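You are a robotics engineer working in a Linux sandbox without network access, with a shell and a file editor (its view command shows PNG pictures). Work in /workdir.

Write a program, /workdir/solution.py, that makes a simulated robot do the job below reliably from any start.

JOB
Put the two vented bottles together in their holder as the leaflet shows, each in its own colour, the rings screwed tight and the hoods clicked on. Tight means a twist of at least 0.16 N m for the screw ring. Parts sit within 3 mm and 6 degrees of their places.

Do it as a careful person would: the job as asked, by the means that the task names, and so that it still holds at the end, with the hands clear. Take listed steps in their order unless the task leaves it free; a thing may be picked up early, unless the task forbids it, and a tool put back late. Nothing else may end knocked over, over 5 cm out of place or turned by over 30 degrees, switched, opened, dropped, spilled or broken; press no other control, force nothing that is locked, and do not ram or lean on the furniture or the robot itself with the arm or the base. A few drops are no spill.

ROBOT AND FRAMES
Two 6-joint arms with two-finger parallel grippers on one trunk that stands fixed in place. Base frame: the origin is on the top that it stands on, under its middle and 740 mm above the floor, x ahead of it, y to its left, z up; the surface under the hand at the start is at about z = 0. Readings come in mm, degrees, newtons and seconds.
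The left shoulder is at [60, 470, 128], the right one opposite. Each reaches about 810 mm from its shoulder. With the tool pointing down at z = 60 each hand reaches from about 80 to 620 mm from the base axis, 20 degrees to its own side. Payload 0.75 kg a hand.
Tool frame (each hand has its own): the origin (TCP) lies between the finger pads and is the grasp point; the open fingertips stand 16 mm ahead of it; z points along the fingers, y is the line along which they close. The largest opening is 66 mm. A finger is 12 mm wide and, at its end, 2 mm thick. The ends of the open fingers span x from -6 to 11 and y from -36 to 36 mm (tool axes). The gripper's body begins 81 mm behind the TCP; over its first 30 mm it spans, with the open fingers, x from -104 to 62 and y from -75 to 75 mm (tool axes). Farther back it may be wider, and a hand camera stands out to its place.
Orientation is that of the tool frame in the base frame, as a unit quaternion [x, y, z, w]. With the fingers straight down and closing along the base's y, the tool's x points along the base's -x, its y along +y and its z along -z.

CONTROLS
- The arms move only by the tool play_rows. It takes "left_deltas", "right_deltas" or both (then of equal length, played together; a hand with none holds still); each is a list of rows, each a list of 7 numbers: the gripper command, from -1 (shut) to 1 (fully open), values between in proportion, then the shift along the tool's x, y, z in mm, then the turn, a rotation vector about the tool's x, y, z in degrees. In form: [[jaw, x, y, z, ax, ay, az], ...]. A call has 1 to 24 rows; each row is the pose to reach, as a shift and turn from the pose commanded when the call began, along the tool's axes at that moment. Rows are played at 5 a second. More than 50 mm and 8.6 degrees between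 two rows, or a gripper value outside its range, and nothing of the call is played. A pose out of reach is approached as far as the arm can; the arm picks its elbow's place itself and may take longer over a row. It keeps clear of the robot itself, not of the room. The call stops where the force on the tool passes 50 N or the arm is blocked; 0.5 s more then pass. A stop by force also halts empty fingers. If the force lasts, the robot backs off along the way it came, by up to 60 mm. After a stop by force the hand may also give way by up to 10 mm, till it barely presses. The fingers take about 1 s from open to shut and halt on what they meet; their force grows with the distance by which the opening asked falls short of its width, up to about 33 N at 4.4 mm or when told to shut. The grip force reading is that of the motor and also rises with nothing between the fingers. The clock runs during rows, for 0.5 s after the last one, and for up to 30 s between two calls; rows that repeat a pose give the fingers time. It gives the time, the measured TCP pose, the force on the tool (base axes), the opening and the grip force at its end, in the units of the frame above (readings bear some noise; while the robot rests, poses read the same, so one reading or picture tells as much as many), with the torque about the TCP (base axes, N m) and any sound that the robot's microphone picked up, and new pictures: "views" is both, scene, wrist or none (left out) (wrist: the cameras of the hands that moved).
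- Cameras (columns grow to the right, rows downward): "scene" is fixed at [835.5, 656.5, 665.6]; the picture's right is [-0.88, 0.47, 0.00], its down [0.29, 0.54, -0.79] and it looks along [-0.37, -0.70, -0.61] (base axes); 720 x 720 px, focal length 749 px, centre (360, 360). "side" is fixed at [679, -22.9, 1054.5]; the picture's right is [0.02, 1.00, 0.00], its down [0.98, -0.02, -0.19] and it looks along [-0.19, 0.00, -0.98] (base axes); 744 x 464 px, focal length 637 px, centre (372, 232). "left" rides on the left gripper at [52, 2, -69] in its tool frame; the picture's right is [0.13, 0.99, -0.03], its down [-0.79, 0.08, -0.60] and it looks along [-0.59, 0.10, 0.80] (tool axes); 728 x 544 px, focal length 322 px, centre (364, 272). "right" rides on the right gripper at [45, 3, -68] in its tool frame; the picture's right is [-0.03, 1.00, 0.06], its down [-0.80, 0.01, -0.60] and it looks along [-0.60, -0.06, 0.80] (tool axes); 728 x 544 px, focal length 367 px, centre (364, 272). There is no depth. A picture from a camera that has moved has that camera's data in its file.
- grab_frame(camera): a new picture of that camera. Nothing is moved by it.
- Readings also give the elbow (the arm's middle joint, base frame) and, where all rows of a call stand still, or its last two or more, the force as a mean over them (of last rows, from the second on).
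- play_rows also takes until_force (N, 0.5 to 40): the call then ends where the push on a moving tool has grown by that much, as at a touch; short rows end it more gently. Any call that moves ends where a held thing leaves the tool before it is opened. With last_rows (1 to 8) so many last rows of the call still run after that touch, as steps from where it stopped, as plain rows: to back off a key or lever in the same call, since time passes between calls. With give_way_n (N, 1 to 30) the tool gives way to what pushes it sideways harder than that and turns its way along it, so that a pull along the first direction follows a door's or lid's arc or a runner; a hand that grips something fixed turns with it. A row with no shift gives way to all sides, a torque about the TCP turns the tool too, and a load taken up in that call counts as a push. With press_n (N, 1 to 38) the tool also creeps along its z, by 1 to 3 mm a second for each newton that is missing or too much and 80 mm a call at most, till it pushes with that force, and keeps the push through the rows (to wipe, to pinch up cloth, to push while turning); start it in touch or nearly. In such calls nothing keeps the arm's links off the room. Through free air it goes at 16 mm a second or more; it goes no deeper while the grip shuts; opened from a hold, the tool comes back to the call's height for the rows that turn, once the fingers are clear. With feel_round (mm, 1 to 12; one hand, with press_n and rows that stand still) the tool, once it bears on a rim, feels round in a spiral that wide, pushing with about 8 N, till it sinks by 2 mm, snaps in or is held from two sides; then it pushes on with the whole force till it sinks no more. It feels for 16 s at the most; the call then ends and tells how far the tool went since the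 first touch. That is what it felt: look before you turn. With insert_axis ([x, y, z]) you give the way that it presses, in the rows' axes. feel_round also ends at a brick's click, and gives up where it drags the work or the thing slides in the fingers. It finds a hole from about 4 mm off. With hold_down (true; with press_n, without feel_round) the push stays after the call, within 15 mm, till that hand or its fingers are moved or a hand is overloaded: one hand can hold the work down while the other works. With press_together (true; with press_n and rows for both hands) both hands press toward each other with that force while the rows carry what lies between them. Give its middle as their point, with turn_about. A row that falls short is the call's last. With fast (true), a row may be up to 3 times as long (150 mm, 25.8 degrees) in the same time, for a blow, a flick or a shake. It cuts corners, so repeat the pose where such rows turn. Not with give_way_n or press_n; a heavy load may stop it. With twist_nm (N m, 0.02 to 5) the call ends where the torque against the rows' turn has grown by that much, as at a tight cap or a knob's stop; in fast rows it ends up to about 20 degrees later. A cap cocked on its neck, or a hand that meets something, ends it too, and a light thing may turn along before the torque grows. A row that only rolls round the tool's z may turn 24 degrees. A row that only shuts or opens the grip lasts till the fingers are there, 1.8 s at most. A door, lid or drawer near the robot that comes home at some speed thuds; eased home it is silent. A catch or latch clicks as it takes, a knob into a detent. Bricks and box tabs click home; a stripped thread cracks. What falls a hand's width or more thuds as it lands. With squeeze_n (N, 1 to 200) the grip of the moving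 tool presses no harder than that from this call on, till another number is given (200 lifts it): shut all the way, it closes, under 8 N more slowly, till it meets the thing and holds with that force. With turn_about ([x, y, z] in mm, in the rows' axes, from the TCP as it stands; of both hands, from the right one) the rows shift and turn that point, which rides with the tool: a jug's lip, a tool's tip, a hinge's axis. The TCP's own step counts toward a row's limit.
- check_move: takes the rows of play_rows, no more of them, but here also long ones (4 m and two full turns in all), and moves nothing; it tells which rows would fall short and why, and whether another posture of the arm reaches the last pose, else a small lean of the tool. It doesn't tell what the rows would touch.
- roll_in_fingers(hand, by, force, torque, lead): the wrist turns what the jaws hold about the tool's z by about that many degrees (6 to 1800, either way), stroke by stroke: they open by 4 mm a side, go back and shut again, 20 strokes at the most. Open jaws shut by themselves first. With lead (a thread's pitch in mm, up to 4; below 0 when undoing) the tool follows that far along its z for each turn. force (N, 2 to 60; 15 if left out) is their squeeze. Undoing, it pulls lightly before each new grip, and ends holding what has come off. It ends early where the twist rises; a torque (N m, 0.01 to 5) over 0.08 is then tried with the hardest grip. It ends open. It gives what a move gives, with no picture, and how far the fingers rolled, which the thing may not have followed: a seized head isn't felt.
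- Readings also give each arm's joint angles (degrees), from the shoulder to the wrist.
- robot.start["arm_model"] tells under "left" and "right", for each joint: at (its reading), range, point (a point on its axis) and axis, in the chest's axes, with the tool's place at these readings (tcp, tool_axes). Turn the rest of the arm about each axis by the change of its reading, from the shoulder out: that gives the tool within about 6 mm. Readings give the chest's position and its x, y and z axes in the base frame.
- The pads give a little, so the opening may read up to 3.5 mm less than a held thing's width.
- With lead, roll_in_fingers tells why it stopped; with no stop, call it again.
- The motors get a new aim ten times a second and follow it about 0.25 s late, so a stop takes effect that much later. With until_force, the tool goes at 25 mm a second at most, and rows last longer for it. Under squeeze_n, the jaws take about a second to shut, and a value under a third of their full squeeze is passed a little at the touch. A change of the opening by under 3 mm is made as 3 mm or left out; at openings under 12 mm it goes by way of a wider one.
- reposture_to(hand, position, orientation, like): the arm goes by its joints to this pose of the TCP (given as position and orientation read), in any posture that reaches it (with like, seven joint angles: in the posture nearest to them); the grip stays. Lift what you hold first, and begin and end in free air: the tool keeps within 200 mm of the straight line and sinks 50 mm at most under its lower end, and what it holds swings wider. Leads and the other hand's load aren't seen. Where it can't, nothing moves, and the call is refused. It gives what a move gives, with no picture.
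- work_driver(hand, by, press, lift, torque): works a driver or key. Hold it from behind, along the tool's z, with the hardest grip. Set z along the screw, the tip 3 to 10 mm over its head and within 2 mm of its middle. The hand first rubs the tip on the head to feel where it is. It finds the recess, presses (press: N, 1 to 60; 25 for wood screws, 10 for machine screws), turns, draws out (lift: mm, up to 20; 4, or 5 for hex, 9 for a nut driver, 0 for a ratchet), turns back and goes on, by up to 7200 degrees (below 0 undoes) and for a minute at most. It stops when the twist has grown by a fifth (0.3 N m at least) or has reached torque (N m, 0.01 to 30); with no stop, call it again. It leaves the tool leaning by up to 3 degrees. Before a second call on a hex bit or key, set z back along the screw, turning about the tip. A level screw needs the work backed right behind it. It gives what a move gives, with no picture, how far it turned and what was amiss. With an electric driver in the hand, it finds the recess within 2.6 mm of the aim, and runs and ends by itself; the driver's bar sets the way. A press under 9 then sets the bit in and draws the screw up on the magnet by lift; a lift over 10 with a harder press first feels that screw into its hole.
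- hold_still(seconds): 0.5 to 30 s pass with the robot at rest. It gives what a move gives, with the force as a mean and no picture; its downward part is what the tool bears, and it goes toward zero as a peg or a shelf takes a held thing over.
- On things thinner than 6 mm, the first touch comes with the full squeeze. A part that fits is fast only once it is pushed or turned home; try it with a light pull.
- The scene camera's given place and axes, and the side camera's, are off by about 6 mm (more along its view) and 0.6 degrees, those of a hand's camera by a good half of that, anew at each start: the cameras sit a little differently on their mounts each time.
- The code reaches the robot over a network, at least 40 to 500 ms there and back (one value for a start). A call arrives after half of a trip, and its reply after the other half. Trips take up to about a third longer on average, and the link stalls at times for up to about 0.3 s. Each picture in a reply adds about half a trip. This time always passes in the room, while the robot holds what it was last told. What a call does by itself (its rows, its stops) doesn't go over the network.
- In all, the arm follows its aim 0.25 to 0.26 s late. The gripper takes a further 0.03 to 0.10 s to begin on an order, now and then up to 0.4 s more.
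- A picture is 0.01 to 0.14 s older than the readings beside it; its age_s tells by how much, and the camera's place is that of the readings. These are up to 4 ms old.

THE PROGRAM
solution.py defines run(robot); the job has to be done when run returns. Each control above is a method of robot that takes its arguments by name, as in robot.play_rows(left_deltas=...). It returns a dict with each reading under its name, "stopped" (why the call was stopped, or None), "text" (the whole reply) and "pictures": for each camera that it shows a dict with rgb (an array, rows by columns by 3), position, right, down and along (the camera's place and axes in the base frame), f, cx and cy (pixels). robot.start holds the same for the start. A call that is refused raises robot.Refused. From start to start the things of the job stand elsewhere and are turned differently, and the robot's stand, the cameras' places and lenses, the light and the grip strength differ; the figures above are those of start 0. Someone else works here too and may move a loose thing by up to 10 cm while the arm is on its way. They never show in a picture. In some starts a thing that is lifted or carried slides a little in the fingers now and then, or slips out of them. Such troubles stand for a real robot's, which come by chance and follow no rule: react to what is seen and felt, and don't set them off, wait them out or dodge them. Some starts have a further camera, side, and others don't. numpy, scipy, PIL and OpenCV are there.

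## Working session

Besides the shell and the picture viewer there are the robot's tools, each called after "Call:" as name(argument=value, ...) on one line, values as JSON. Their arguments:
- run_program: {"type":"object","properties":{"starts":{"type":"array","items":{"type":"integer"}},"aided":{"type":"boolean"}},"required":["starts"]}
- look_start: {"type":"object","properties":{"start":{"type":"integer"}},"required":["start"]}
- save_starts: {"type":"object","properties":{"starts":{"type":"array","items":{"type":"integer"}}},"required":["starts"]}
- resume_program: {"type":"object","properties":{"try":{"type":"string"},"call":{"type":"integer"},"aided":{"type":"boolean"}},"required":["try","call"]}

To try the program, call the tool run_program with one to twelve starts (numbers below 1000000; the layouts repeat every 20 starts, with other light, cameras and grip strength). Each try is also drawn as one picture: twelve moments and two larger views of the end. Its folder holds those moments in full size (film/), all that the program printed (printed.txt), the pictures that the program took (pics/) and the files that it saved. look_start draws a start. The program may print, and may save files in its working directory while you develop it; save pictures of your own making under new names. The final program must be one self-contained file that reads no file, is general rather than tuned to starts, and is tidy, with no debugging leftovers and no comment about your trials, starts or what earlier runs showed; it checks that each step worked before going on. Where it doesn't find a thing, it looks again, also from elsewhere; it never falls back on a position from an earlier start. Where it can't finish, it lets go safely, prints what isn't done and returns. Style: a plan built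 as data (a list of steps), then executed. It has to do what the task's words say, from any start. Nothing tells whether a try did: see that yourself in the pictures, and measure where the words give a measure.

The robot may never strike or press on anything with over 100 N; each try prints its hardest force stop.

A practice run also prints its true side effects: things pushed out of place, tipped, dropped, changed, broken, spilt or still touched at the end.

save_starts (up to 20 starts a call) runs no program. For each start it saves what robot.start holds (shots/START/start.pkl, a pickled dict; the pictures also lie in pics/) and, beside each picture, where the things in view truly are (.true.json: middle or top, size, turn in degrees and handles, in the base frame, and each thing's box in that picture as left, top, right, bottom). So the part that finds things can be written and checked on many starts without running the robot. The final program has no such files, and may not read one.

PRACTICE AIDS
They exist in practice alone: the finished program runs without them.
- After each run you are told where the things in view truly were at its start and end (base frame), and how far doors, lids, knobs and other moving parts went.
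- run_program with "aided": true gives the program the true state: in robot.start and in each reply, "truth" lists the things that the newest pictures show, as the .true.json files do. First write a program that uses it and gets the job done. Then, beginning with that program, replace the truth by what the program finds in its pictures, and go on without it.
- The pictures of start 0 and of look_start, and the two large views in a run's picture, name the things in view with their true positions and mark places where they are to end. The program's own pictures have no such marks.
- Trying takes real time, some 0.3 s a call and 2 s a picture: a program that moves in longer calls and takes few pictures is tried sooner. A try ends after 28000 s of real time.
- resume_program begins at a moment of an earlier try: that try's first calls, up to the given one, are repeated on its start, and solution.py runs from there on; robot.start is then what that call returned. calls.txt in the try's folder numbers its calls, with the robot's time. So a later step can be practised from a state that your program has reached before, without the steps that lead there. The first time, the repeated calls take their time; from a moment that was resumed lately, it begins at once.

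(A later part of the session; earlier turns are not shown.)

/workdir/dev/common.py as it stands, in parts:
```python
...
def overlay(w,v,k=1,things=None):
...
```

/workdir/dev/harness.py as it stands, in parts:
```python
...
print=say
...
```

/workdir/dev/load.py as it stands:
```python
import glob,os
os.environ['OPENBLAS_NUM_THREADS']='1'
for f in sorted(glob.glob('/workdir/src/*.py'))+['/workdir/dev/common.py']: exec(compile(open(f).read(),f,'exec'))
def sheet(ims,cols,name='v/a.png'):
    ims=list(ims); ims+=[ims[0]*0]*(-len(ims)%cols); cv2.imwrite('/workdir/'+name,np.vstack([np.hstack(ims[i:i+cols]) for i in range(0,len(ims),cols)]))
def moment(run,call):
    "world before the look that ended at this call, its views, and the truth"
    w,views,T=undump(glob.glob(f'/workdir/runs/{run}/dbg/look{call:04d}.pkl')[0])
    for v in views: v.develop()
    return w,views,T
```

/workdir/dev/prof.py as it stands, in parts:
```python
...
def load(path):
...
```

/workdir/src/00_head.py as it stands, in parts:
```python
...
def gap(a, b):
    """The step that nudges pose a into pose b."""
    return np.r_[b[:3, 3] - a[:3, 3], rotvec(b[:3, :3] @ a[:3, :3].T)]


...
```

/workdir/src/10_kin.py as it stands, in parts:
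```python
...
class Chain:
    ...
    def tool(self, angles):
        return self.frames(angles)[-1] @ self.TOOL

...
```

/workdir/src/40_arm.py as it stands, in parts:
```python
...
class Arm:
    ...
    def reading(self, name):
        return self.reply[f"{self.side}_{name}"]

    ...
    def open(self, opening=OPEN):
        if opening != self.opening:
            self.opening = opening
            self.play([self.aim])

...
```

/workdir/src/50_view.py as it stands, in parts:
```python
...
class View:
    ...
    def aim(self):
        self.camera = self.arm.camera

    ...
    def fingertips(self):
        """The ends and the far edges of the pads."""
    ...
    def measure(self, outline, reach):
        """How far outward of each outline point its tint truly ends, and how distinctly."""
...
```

```bash
cd /workdir && cat > dev/a3.py <<'E'
from load import *
np.set_printoptions(precision=2,suppress=True,linewidth=200,floatmode='fixed',sign=' ')
o=pickle.load(open('runs/015_start3/log.pkl','rb')); w,_,_=moment('012_start0',469); print(w.left.trim,w.right.trim); ch=w.left.chain
for tag in('fast','slow','norest','long'):
    R=[x for x in o if x[1]==tag]
    for k in (0,1):
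        e=np.array([x[4]-x[5] for x in R[k::2]]); c=np.array([gap(ch.tool(x[5]),ch.tool(x[4])) for x in R[k::2]]); print(tag,e.mean(0),e.std(0),c.std(0),e[:,2])
for tag in('tiny','roll','creep'):
    for j in (0,2,4): print(tag,j,np.array([(x[4]-x[5])[j] for x in o if x[1]==tag]))
E
python3 dev/a3.py
```

```text
[[-0.16 -0.09  0.30  0.14 -0.04 -0.02]
 [ 0.18 -0.26  0.25  0.06 -0.50  0.11]] [[-0.01 -0.05  0.17  0.01  0.20 -0.09]
 [-0.03  0.00  0.03 -0.08 -0.52 -0.02]]
fast [-0.14  0.41  1.37 -0.18 -0.10 -0.20] [ 0.11  0.24  0.50  0.13  0.32  0.22] [ 0.85  0.91  1.32  0.06  0.07  0.14] [ 0.53  0.96  1.71  1.38  2.05  1.58]
fast [ 0.32  1.88  0.57  0.05  0.04  0.34] [ 0.22  0.13  0.44  0.25  0.34  0.23] [ 0.63  1.59  1.45  0.10  0.15  0.14] [ 0.61  0.15  0.81  1.15  0.84 -0.13]
slow [-0.34  0.78  0.46 -0.17  0.50 -0.22] [ 0.06  0.22  0.40  0.20  0.26  0.14] [ 0.71  0.76  0.49  0.17  0.09  0.11] [ 0.56  0.60  0.77 -0.37  0.39  0.83]
slow [ 0.32  2.06  0.03  0.12  0.48  0.39] [ 0.07  0.13  0.20  0.08  0.19  0.14] [ 0.55  0.50  0.51  0.13  0.12  0.10] [-0.06  0.31 -0.17 -0.01  0.28 -0.19]
norest [-0.34  0.61  0.66 -0.24  0.40 -0.20] [ 0.12  0.18  0.18  0.14  0.09  0.20] [ 0.74  0.83  0.77  0.08  0.05  0.08] [ 0.55  0.39  0.55  0.75  0.94  0.77]
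norest [ 0.29  2.02  0.03  0.20  0.40  0.26] [ 0.09  0.07  0.14  0.16  0.08  0.18] [ 0.21  0.54  0.49  0.08  0.08  0.08] [-0.01  0.14 -0.01  0.18  0.12 -0.25]
long [-0.42  0.76  0.29 -0.18  0.57 -0.37] [ 0.07  0.15  0.31  0.10  0.19  0.12] [ 0.63  0.60  0.42  0.11  0.11  0.06] [-0.20  0.25  0.85  0.23  0.41  0.19]
long [ 0.22  2.30 -0.54  0.31  0.70  0.11] [ 0.06  0.12  0.27  0.08  0.18  0.12] [ 0.52  0.44  0.67  0.04  0.08  0.06] [-0.49 -0.12 -0.67 -0.67 -0.32 -0.96]
tiny 0 [ 0.16  0.16  0.16  0.16  0.15  0.16  0.15  0.16]
tiny 2 [-0.95 -0.96 -0.95 -0.97 -0.96 -0.97 -0.96 -0.97]
tiny 4 [ 1.05  1.05  1.05  1.08  1.07  1.08  1.07  1.08]
roll 0 [ 0.06  0.09  0.08  0.10  0.11  0.08  0.09  0.10]
roll 2 [-0.38 -0.14 -0.39 -0.32 -0.29 -0.18 -0.26 -0.31]
roll 4 [ 0.66  0.84  1.08  0.64  0.90  0.68  0.72  0.90]
creep 0 [-0.45 -0.52 -0.37 -0.52 -0.31 -0.53 -0.41 -0.50 -0.48 -0.60 -0.35 -0.35 -0.49 -0.54]
creep 2 [-0.36 -0.53  0.10  0.02  0.19 -0.44  0.53 -0.59 -0.26  0.04  0.25 -0.11 -0.01  0.40]
creep 4 [ 0.82  1.07  0.34  0.44  0.12  0.67 -0.18  1.05  0.77  0.61  0.17  0.72  0.55  0.30]
```

```bash
cd /workdir
python3 - <<'E'
import sys; sys.path.insert(0,'dev')
from load import *
ims=[]
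for run,c in (('012_start3',45),('012_start3',53),('012_start3',66),('012_start0',45),('012_start0',55),('012_start19',135)):
    try: w,v,T=moment(run,c)
    except Exception: print(run,c,'none'); continue
    v=v[0]; v.aim(); o=v.fingertips(); m,q=v.measure(o,14); print(run,c,v.arm.reading('width'),[round(float(np.median(x)),1) for x in np.split(m,[12,29,41])],w.belief.value[v.arm.block[12:]],w.belief.value[v.arm.block[:6]])
    ims.append(overlay(w,v,2)[300:700,330:1130])
sheet(ims,2)
E
```

```text
012_start3 45 66.1 [-2.9, 0.0, -0.2, 0.1] [-5.9 -2.0 11.4 -0.1  0.5 -0.7] [-1.3 -0.8  0.1  4.2  2.7 -3.1]
012_start3 53 66.1 [1.1, -0.4, 0.0, -0.0] [-5.8 -2.4 11.3 -0.1  0.5 -0.9] [-1.0 -0.6  0.9  4.0  2.1 -2.6]
012_start3 66 65.7 [2.3, -1.3, -0.3, -0.8] [-5.8 -2.5 11.1 -0.1  0.5 -1.1] [-1.0 -0.2  0.8  3.8  1.9 -2.6]
012_start0 45 66.1 [-0.0, 0.1, 0.0, -0.0] [ 0.4 -3.4 -4.1 -0.1 -0.4  0.1] [ 0.9 -0.0 -0.6 -3.1 -0.1  0.4]
012_start0 55 66.1 [-0.1, 0.0, 0.0, 0.1] [ 0.2 -2.9 -4.2  0.0 -0.3  0.3] [ 0.7 -0.3 -0.8 -2.8  0.2  0.2]
012_start19 135 65.8 [0.2, 0.2, 0.2, 0.2] [ 1.7 -0.3 -5.5  0.1 -0.2 -0.1] [-0.1 -0.2 -0.4 -0.4 -0.2  0.5]
```

View /workdir/v/a.png

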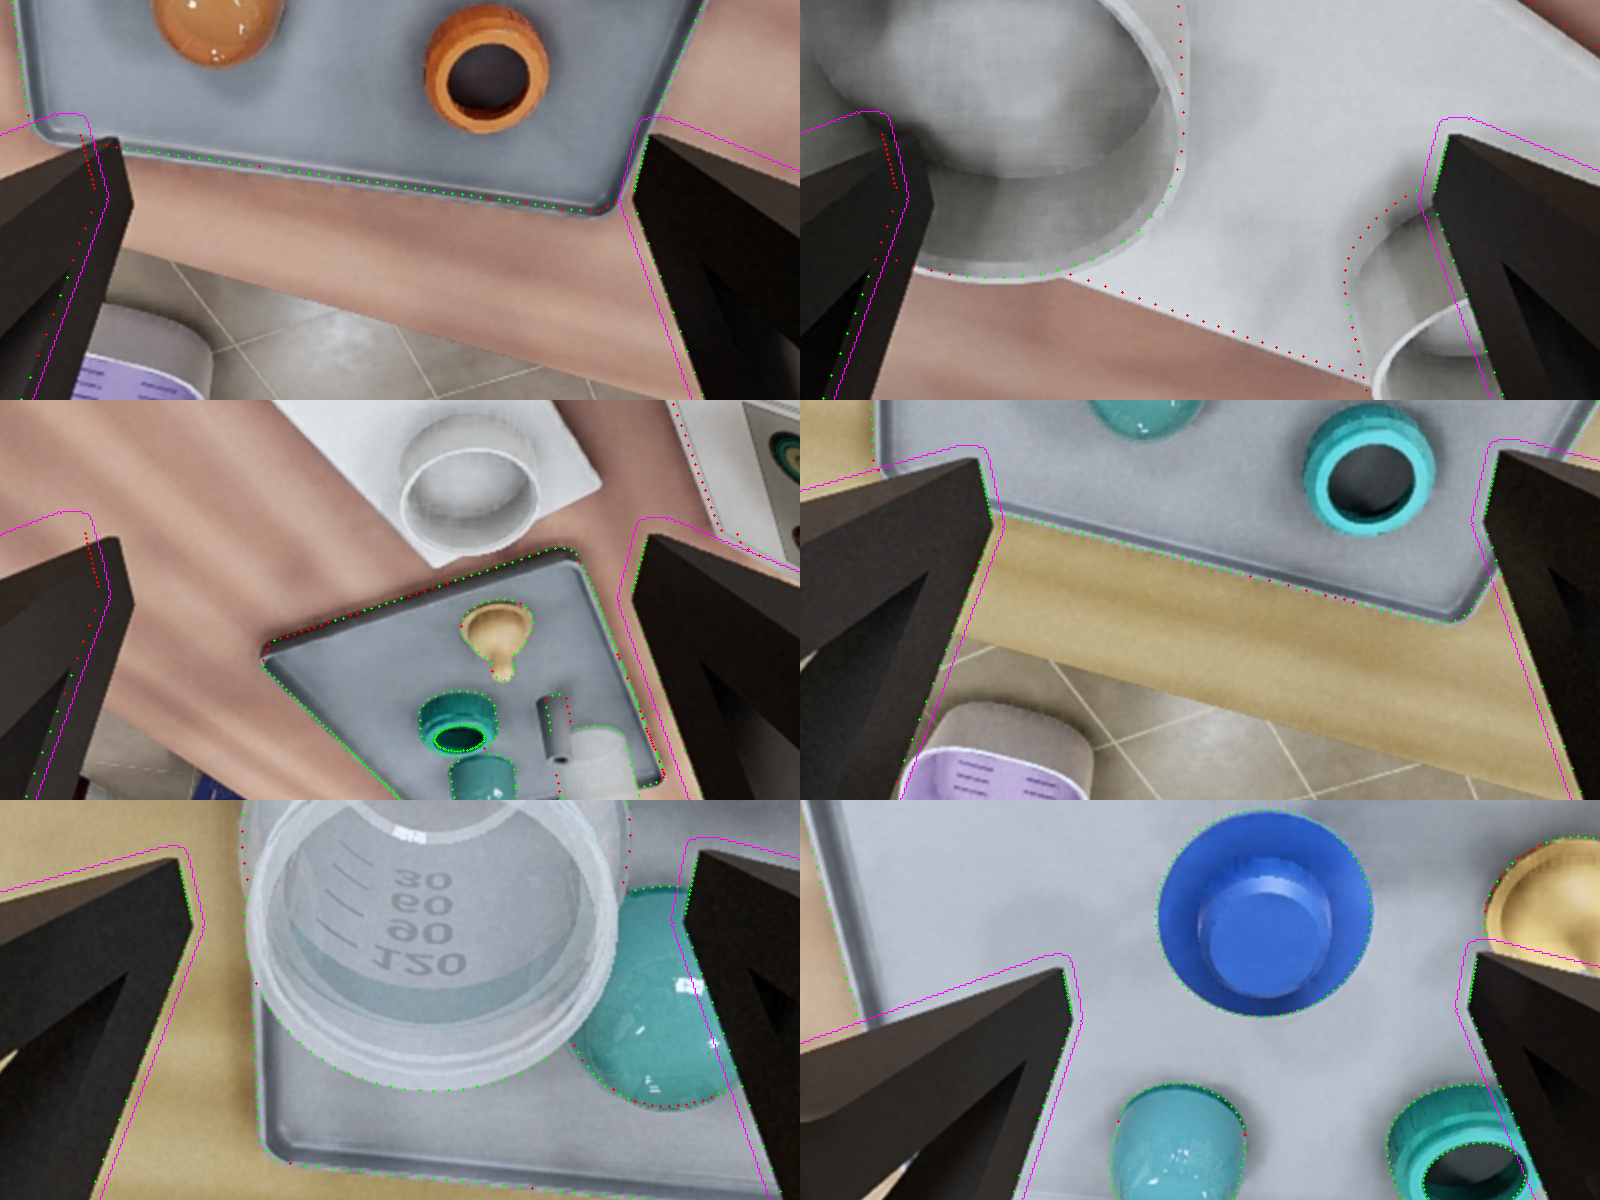

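```bash
cd /workdir && ls -la . src dev && wc -l src/*
```

```text
.:
total 140
drwxr-xr-x 11 agent agent  4096 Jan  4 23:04 .
drwxr-xr-x 22 root  root   4096 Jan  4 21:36 ..
drwxr-xr-x  2 agent agent  4096 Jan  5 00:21 __pycache__
-rwxr-xr-x  1 agent agent   246 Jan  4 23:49 build.sh
drwxr-xr-x  2 agent agent  4096 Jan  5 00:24 dev
drwxr-xr-x  2 agent agent  4096 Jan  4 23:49 old
drwxr-xr-x  2 agent agent  4096 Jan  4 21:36 pics
drwxr-xr-x 30 agent agent  4096 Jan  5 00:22 runs
drwxr-xr-x 42 agent agent  4096 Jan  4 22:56 shots
-rw-r--r--  1 agent agent 81849 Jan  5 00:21 solution.py
drwxr-xr-x  2 agent agent  4096 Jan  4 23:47 src
drwxr-xr-x  3 agent agent  4096 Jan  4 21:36 start0
-rw-r--r--  1 agent agent   343 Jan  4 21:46 tr.py
drwxr-xr-x  2 agent agent  4096 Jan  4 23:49 v

dev:
total 169800
drwxr-xr-x  2 agent agent      4096 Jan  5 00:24 .
drwxr-xr-x 11 agent agent      4096 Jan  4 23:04 ..
-rw-r--r--  1 agent agent      1134 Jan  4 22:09 a2.py
-rw-r--r--  1 agent agent       620 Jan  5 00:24 a3.py
-rw-r--r--  1 agent agent       141 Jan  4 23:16 all.sh
-rw-r--r--  1 agent agent       661 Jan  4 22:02 b2.py
-rw-r--r--  1 agent agent       840 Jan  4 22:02 b3.py
-rw-r--r--  1 agent agent      2658 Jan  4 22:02 boxfit.py
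-rw-r--r--  1 agent agent      1213 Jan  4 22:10 cal.pkl
-rw-r--r--  1 agent agent      1927 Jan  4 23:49 common.py
-rw-r--r--  1 agent agent      1755 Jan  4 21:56 e1.py
-rw-r--r--  1 agent agent       867 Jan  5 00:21 e10.py
-rw-r--r--  1 agent agent      1352 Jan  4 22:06 e2.py
-rw-r--r--  1 agent agent      2341 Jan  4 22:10 e3.py
-rw-r--r--  1 agent agent      2031 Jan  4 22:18 e4.py
-rw-r--r--  1 agent agent      1483 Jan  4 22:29 e5.py
-rw-r--r--  1 agent agent      1841 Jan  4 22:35 e6.py
-rw-r--r--  1 agent agent      1108 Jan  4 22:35 e7.py
-rw-r--r--  1 agent agent      1199 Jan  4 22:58 e8.py
-rw-r--r--  1 agent agent       531 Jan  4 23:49 e9.py
-rw-r--r--  1 agent agent       647 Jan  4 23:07 ed.py
-rw-r--r--  1 agent agent      4411 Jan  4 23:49 fake.py
-rw-r--r--  1 agent agent      1123 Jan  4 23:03 fing.py
-rw-r--r--  1 agent agent      2916 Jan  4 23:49 harness.py
-rw-r--r--  1 agent agent      2370 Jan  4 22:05 kerr.py
-rw-r--r--  1 agent agent      2452 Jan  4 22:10 kerr2.py
-rw-r--r--  1 agent agent      1709 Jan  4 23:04 leaf.py
-rw-r--r--  1 agent agent      2233 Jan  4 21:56 lib0.py
-rw-r--r--  1 agent agent       593 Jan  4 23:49 load.py
-rw-r--r--  1 agent agent 173717648 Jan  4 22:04 prof.pkl
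-rw-r--r--  1 agent agent      9523 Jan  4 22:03 prof.py
-rw-r--r--  1 agent agent       776 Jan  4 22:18 show.py
-rw-r--r--  1 agent agent       719 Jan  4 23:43 t_leaf.py
-rw-r--r--  1 agent agent      3593 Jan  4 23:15 t_shape.py
-rw-r--r--  1 agent agent      2176 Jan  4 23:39 t_survey.py

src:
total 100
drwxr-xr-x  2 agent agent  4096 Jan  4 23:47 .
drwxr-xr-x 11 agent agent  4096 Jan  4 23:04 ..
-rw-r--r--  1 agent agent  3364 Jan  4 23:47 00_head.py
-rw-r--r--  1 agent agent  2919 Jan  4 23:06 10_kin.py
-rw-r--r--  1 agent agent  5650 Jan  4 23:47 20_shapes.py
-rw-r--r--  1 agent agent  3925 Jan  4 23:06 30_belief.py
-rw-r--r--  1 agent agent  9914 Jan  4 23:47 40_arm.py
-rw-r--r--  1 agent agent 14358 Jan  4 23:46 50_view.py
-rw-r--r--  1 agent agent 15692 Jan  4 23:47 60_world.py
-rw-r--r--  1 agent agent  5533 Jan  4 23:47 70_planner.py
-rw-r--r--  1 agent agent 13763 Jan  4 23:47 80_job.py
-rw-r--r--  1 agent agent  1021 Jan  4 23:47 90_plan.py
  120 src/00_head.py
   59 src/10_kin.py
  100 src/20_shapes.py
  112 src/30_belief.py
  207 src/40_arm.py
  248 src/50_view.py
  285 src/60_world.py
  101 src/70_planner.py
  294 src/80_job.py
   24 src/90_plan.py
 1550 total
```

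```bash
cd /workdir && cat src/00_head.py src/10_kin.py src/20_shapes.py
```

```text
"""Puts two vented bottles together in their holder.

The hands' cameras are matched against the outlines of the known shapes. That gives the places of
the things and, at the same time, the errors of the arms. Lengths are in mm and angles in degrees.
Poses are 4 x 4 matrices in the base frame, or stacks of them.
"""
import copy
import itertools
from dataclasses import dataclass
from functools import partial
from typing import Callable

import cv2
import numpy as np
from scipy.spatial import cKDTree
from scipy.spatial.transform import Rotation


class Trouble(Exception):
    """A step did not work out."""


# ---------------------------------------------------------------- geometry

X, Y, Z = np.eye(3)
norm = np.linalg.norm


def unit(v):
    return v / np.maximum(norm(v, axis=-1, keepdims=True), 1e-9)


def ramp(value, zero, one):
    return np.clip((value - zero) / (one - zero), 0, 1)


def pose(rotation=np.eye(3), position=(0, 0, 0)):
    m = np.zeros(np.broadcast_shapes(np.shape(rotation)[:-2], np.shape(position)[:-1]) + (4, 4))
    m[..., :3, :3], m[..., :3, 3], m[..., 3, 3] = rotation, position, 1
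    return m


def shift(v):
    return pose(position=v)


def rot(vector):
    """The rotation matrix of a rotation vector."""
    rotation = Rotation.from_rotvec(np.radians(vector).reshape(-1, 3))
    return rotation.as_matrix().reshape(np.shape(vector) + (3,))


def rotvec(m):
    return np.degrees(Rotation.from_matrix(m[..., :3, :3]).as_rotvec())


def spin(axis, degrees):
    return pose(rot(np.multiply.outer(degrees, axis)))


def inv(m):
    back = m[..., :3, :3].swapaxes(-1, -2)
    return pose(back, -(back @ m[..., :3, 3:])[..., 0])


def apply(m, points):
    offset = m[..., :3, 3] if np.ndim(points) == 1 else m[..., None, :3, 3]
    return points @ m[..., :3, :3].swapaxes(-1, -2) + offset


def tilt(m):
    """The angle between a pose's z and straight up."""
    return np.degrees(np.arccos(np.clip(m[..., 2, 2], -1, 1)))


def bearing(v):
    return np.degrees(np.arctan2(v[..., 1], v[..., 0]))


def levelled(m):
    """The nearest pose whose z points straight up."""
    return pose(rot(unit(np.cross(m[:3, 2], Z)) * tilt(m)) @ m[:3, :3], m[:3, 3])


def nudged(m, step):
    """A pose shifted by the first half of a step and turned about its origin by the second."""
    return pose(rot(step[..., 3:]) @ m[:3, :3], m[:3, 3] + step[..., :3])


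def gap(a, b):
    """The step that nudges pose a into pose b."""
    return np.r_[b[:3, 3] - a[:3, 3], rotvec(b[:3, :3] @ a[:3, :3].T)]


def squared_up(axes, position):
    """The pose that has these rounded axes."""
    u, _, v = np.linalg.svd(np.transpose(axes))
    return pose(u @ v, position)


def hinges(axes, pivots):
    """As columns, the twists of one degree about each axis."""
    return np.radians(np.c_[np.cross(pivots, axes), axes]).T


def nudge_twists(frame, pivot):
    """As columns, the twists of a nudge in a frame's axes."""
    axes = frame[:3, :3].T
    return np.c_[np.c_[axes, np.zeros((3, 3))].T, hinges(axes, pivot)]


def grid(*ranges):
    return np.stack(np.meshgrid(*ranges, indexing="ij"), -1).reshape(-1, len(ranges)).astype(float)


def eased(rows):
    """Shares of a way that would take so many rows at full pace, with a gentle start and end."""
    return (1 - np.cos(np.linspace(0, np.pi, int(rows * np.pi / 2) + 2)[1:, None])) / 2


# ---------------------------------------------------------------- kinematics

class Chain:
    """A six-joint arm with a ball wrist. Its angles are zero with the arm stretched along x."""

    AXES = (Z, Y, Y, X, Y, X)
    TOOL = pose(np.array([-Z, Y, X]).T)

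    def __init__(self, model, chest):
        self.real = [i for i, (low, high) in enumerate(model["range"]) if high > low]
        points, axes, at, ranges = (np.array(model[key])[self.real]
                                    for key in ("point", "axis", "at", "range"))
        self.shoulder = points[1] + chest
        self.upper, self.fore = norm(points[2] - points[1]), norm(points[4] - points[2])
        self.hand = norm(model["tcp"] - points[4])
        angles = self.solve(squared_up(model["tool_axes"], model["tcp"] + chest))
        self.sign = np.sign((self.joints(angles)[0] * axes).sum(1))
        self.zero = angles - self.sign * at
        self.low, self.high = np.sort(ranges.T * self.sign + self.zero, 0)

    def from_reading(self, reading):
        return np.array(reading)[self.real] * self.sign + self.zero

    def to_reading(self, angles):
        reading = np.zeros(7)
        reading[self.real] = (angles - self.zero) * self.sign
        return reading.tolist()

    def frames(self, angles):
        """The frame at the far end of each link."""
        frame, frames = shift(self.shoulder), []
        lengths = (0, self.upper, self.fore, 0, 0, self.hand)
        for axis, angle, length in zip(self.AXES, np.moveaxis(angles, -1, 0), lengths):
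            frame = frame @ spin(axis, angle) @ shift(X * length)
            frames.append(frame)
        return frames

    def joints(self, angles):
        """The axes of the joints, and a point on each."""
        frames = self.frames(angles)
        return (np.array([frame[:3, :3] @ axis for frame, axis in zip(frames, self.AXES)]),
                np.array([self.shoulder] + [frame[:3, 3] for frame in frames[:-1]]))

    def tool(self, angles):
        return self.frames(angles)[-1] @ self.TOOL

    def solve(self, tool):
        """The angles that give a tool pose with the elbow up. If it is too far, the elbow is 0."""
        x, y, z = np.moveaxis(apply(tool, -Z * self.hand) - self.shoulder, -1, 0)
        cosine = (x * x + y * y + z * z - self.upper ** 2 - self.fore ** 2) / (2 * self.upper * self.fore)
        waist, elbow = np.arctan2(y, x), np.arccos(np.clip(cosine, -1, 1))
        lift = (np.arctan2(-z, np.hypot(x, y))
                - np.arctan2(self.fore * np.sin(elbow), self.upper + self.fore * np.cos(elbow)))
        forearm = spin(Z, np.degrees(waist)) @ spin(Y, np.degrees(lift + elbow))
        r = np.moveaxis(inv(forearm) @ tool @ inv(self.TOOL), (-2, -1), (0, 1))
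        wrist = np.arctan2(r[1, 0], -r[2, 0]), np.arccos(np.clip(r[0, 0], -1, 1)), np.arctan2(r[0, 1], r[0, 2])
        return np.degrees(np.stack([waist, lift, elbow, *wrist], -1))


# ---------------------------------------------------------------- shapes

CIRCLE = apply(spin(Z, np.arange(0.1, 360, 7.5)), X)


class Piece:
    """A convex solid: a profile of (radius, height) turned about z, and pulled apart by a stretch.

    A bore (radius, floor) hollows it from above. A backdrop never hides another piece.
    """

    def __init__(self, *profile, tint=None, stretch=(0, 0), place=np.eye(4), bore=None, backdrop=False):
        self.tint, self.stretch, self.bore, self.backdrop = tint, stretch, bore, backdrop
        self.into = inv(place)
        self.points = apply(place, np.concatenate(
            [CIRCLE * radius + np.sign(CIRCLE) * (*stretch, 0) + Z * height for radius, height in profile]))
        corners = np.array([(0, profile[0][1]), *profile, (0, profile[-1][1])], float)
        self.normals = unit(np.diff(corners, axis=0)[:, ::-1] * (1, -1))
        self.offsets = (self.normals * corners[:-1]).sum(1)

    def distance(self, points):
        local = apply(self.into, points)
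        radius, height = norm(np.maximum(abs(local[:, :2]) - self.stretch, 0), axis=1), local[:, 2]
        distance = (self.normals @ [radius, height] - self.offsets[:, None]).max(0)
        if self.bore:
            distance = np.maximum(distance, np.minimum(self.bore[0] - radius, height - self.bore[1]))
        return distance


class Border:
    """A circle (radius, height) where a tint begins, on a face with the given outward direction."""

    def __init__(self, at, toward, outward, tint=None, centre=(0, 0, 0)):
        self.tint = tint
        self.points = CIRCLE * at[0] + Z * at[1] + centre
        self.toward = CIRCLE * toward[0] + Z * toward[1]
        self.outward = CIRCLE * outward[0] + Z * outward[1]


class Shape:
    """A kind of thing at its nominal size, with the tilts at which it can rest on a table."""

    def __init__(self, name, pieces, borders=(), rests=(0,), scales=True):
        self.name, self.pieces, self.borders, self.rests, self.scales = name, pieces, borders, rests, scales
        self.points = np.concatenate([piece.points for piece in pieces])
        self.height = self.points[:, 2].max()
        self.middle = Z * self.height / 2
        self.extent = norm(self.points - self.middle, axis=1).max()
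        self.radius = norm(self.points[:, :2], axis=1).max()
        self.round = not any(any(piece.stretch) for piece in pieces)

    def attitudes(self, rests):
        """The ways in which it can rest on z = 0 with its middle over the origin."""
        for rest in rests:
            yaws = np.arange(0, 360, 15 if rest % 180 else 360) if self.round else np.arange(50, 131, 4)
            lying = spin(Y, rest) @ shift(-self.middle)
            yield from spin(Z, yaws) @ shift(-Z * apply(lying, self.points)[:, 2].min()) @ lying


TRAY_FLOOR, TRAY_RIM, PLATE = 3.5, 11.0, 6.0
WELL_OFFSET, WELL_FLOOR, WELL_WALL = 57.0, 8.0, 29.2
SOCKET = (0, 50, 0)
LEAFLET_FACE = shift((0, -96, 5)) @ spin(X, 60) @ shift(Y * 155)

BOTTLE = Shape("bottle", [Piece((24, 0), (26.7, 3), (26.7, 75), (21.2, 86), bore=(18, 2), tint="clear"),
                          Piece((21.2, 86), (21.2, 99), bore=(18, 2), tint="clear")],
               [Border((27, 64.5), (0, 1), (1, 0)), Border((27, 76), (0, -1), (1, 0))], rests=(0, 90, 180))
VENT = Shape("vent", [Piece((3.7, 0), (3.7, 66.5)), Piece((15.6, 66.5), (17, 71.5)),
                      Piece((21, 71.5), (21, 74)), Piece((11, 74), (11, 84), (10, 85.6))],
             rests=(0, 76, 86, 134, 180))
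TEAT = Shape("teat", [Piece((21, 0), (21, 2.5)), Piece((16.6, 2.5), (16.6, 11), (13.8, 15.7), (6.1, 23)),
                      Piece((6.1, 23), (6.1, 35), (4.2, 38.5), (0.5, 40))], rests=(0, 113))
RING = Shape("ring", [Piece((26.3, 0), (26.3, 15.5), (22.7, 21), bore=(17, -99))],
             [Border((17, 21), (1, 0), (0, 1)), Border((23, 0), (1, 0), (0, -1))], rests=(0, 90, 180))
HOOD = Shape("hood", [Piece((25.2, 0), (24.8, 10), (24.2, 17), (23.1, 23), (21.5, 28), (18.7, 33),
                            (14.9, 36.4), (7, 39.3), (0.5, 40))], rests=(0, 100, 140, 180))
HOLDER = Shape("holder", [Piece((3, 0), (3, PLATE), stretch=(102, 45), backdrop=True)]
               + [Piece((30.6, PLATE), (30.6, 32), place=shift(X * x), bore=(27.6, WELL_FLOOR), tint="clear")
                  for x in (-WELL_OFFSET, WELL_OFFSET)])
TRAY = Shape("tray", [Piece((12, 0), (14, TRAY_RIM), stretch=(126, 86), bore=(11, TRAY_FLOOR), backdrop=True),
                      Piece((7, 3), (7, 49), place=shift(SOCKET), tint="clear")])
LEAFLET = Shape("leaflet", [Piece((1, 0), (1, 2), stretch=(209, 95), backdrop=True),
                            Piece((1, -2), (1, 0), stretch=(209, 142), place=LEAFLET_FACE, backdrop=True)],
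                scales=False)

OPEN, TIP, PAD = 66.0, 16.4, 4.0  # widest opening, z of the fingertips, x of the middle of the pads
# Cuts through a finger: z, least x, greatest x, thickness.
FINGER = np.array([(TIP, -1.3, 8.6, 2), (-42, -11, 23.5, 15), (-58, -14, 38, 36), (-81, -14, 44, 42)])
# Balls that cover the gripper's body, the box on its back and the wrist: x, y, z, radius.
PALM = np.array([*((x, y, -102, 23) for x in (-10, 15, 40) for y in (-54, -27, 0, 27, 54)),
                 (-55, 0, -125, 30), (-85, 0, -115, 36), (0, 0, -145, 38), (0, 0, -190, 38)], float)


def finger_cuts(opening, sign, z):
    """For each z, six points round one finger, in the tool frame."""
    low, high, thick = (np.interp(-z, -FINGER[:, 0], column) for column in FINGER.T[1:])
    return np.stack([np.c_[x, sign * (opening / 2 + y), z]
                     for x in (low, (low + high) / 2, high) for y in (0 * thick, thick)], 1)
```

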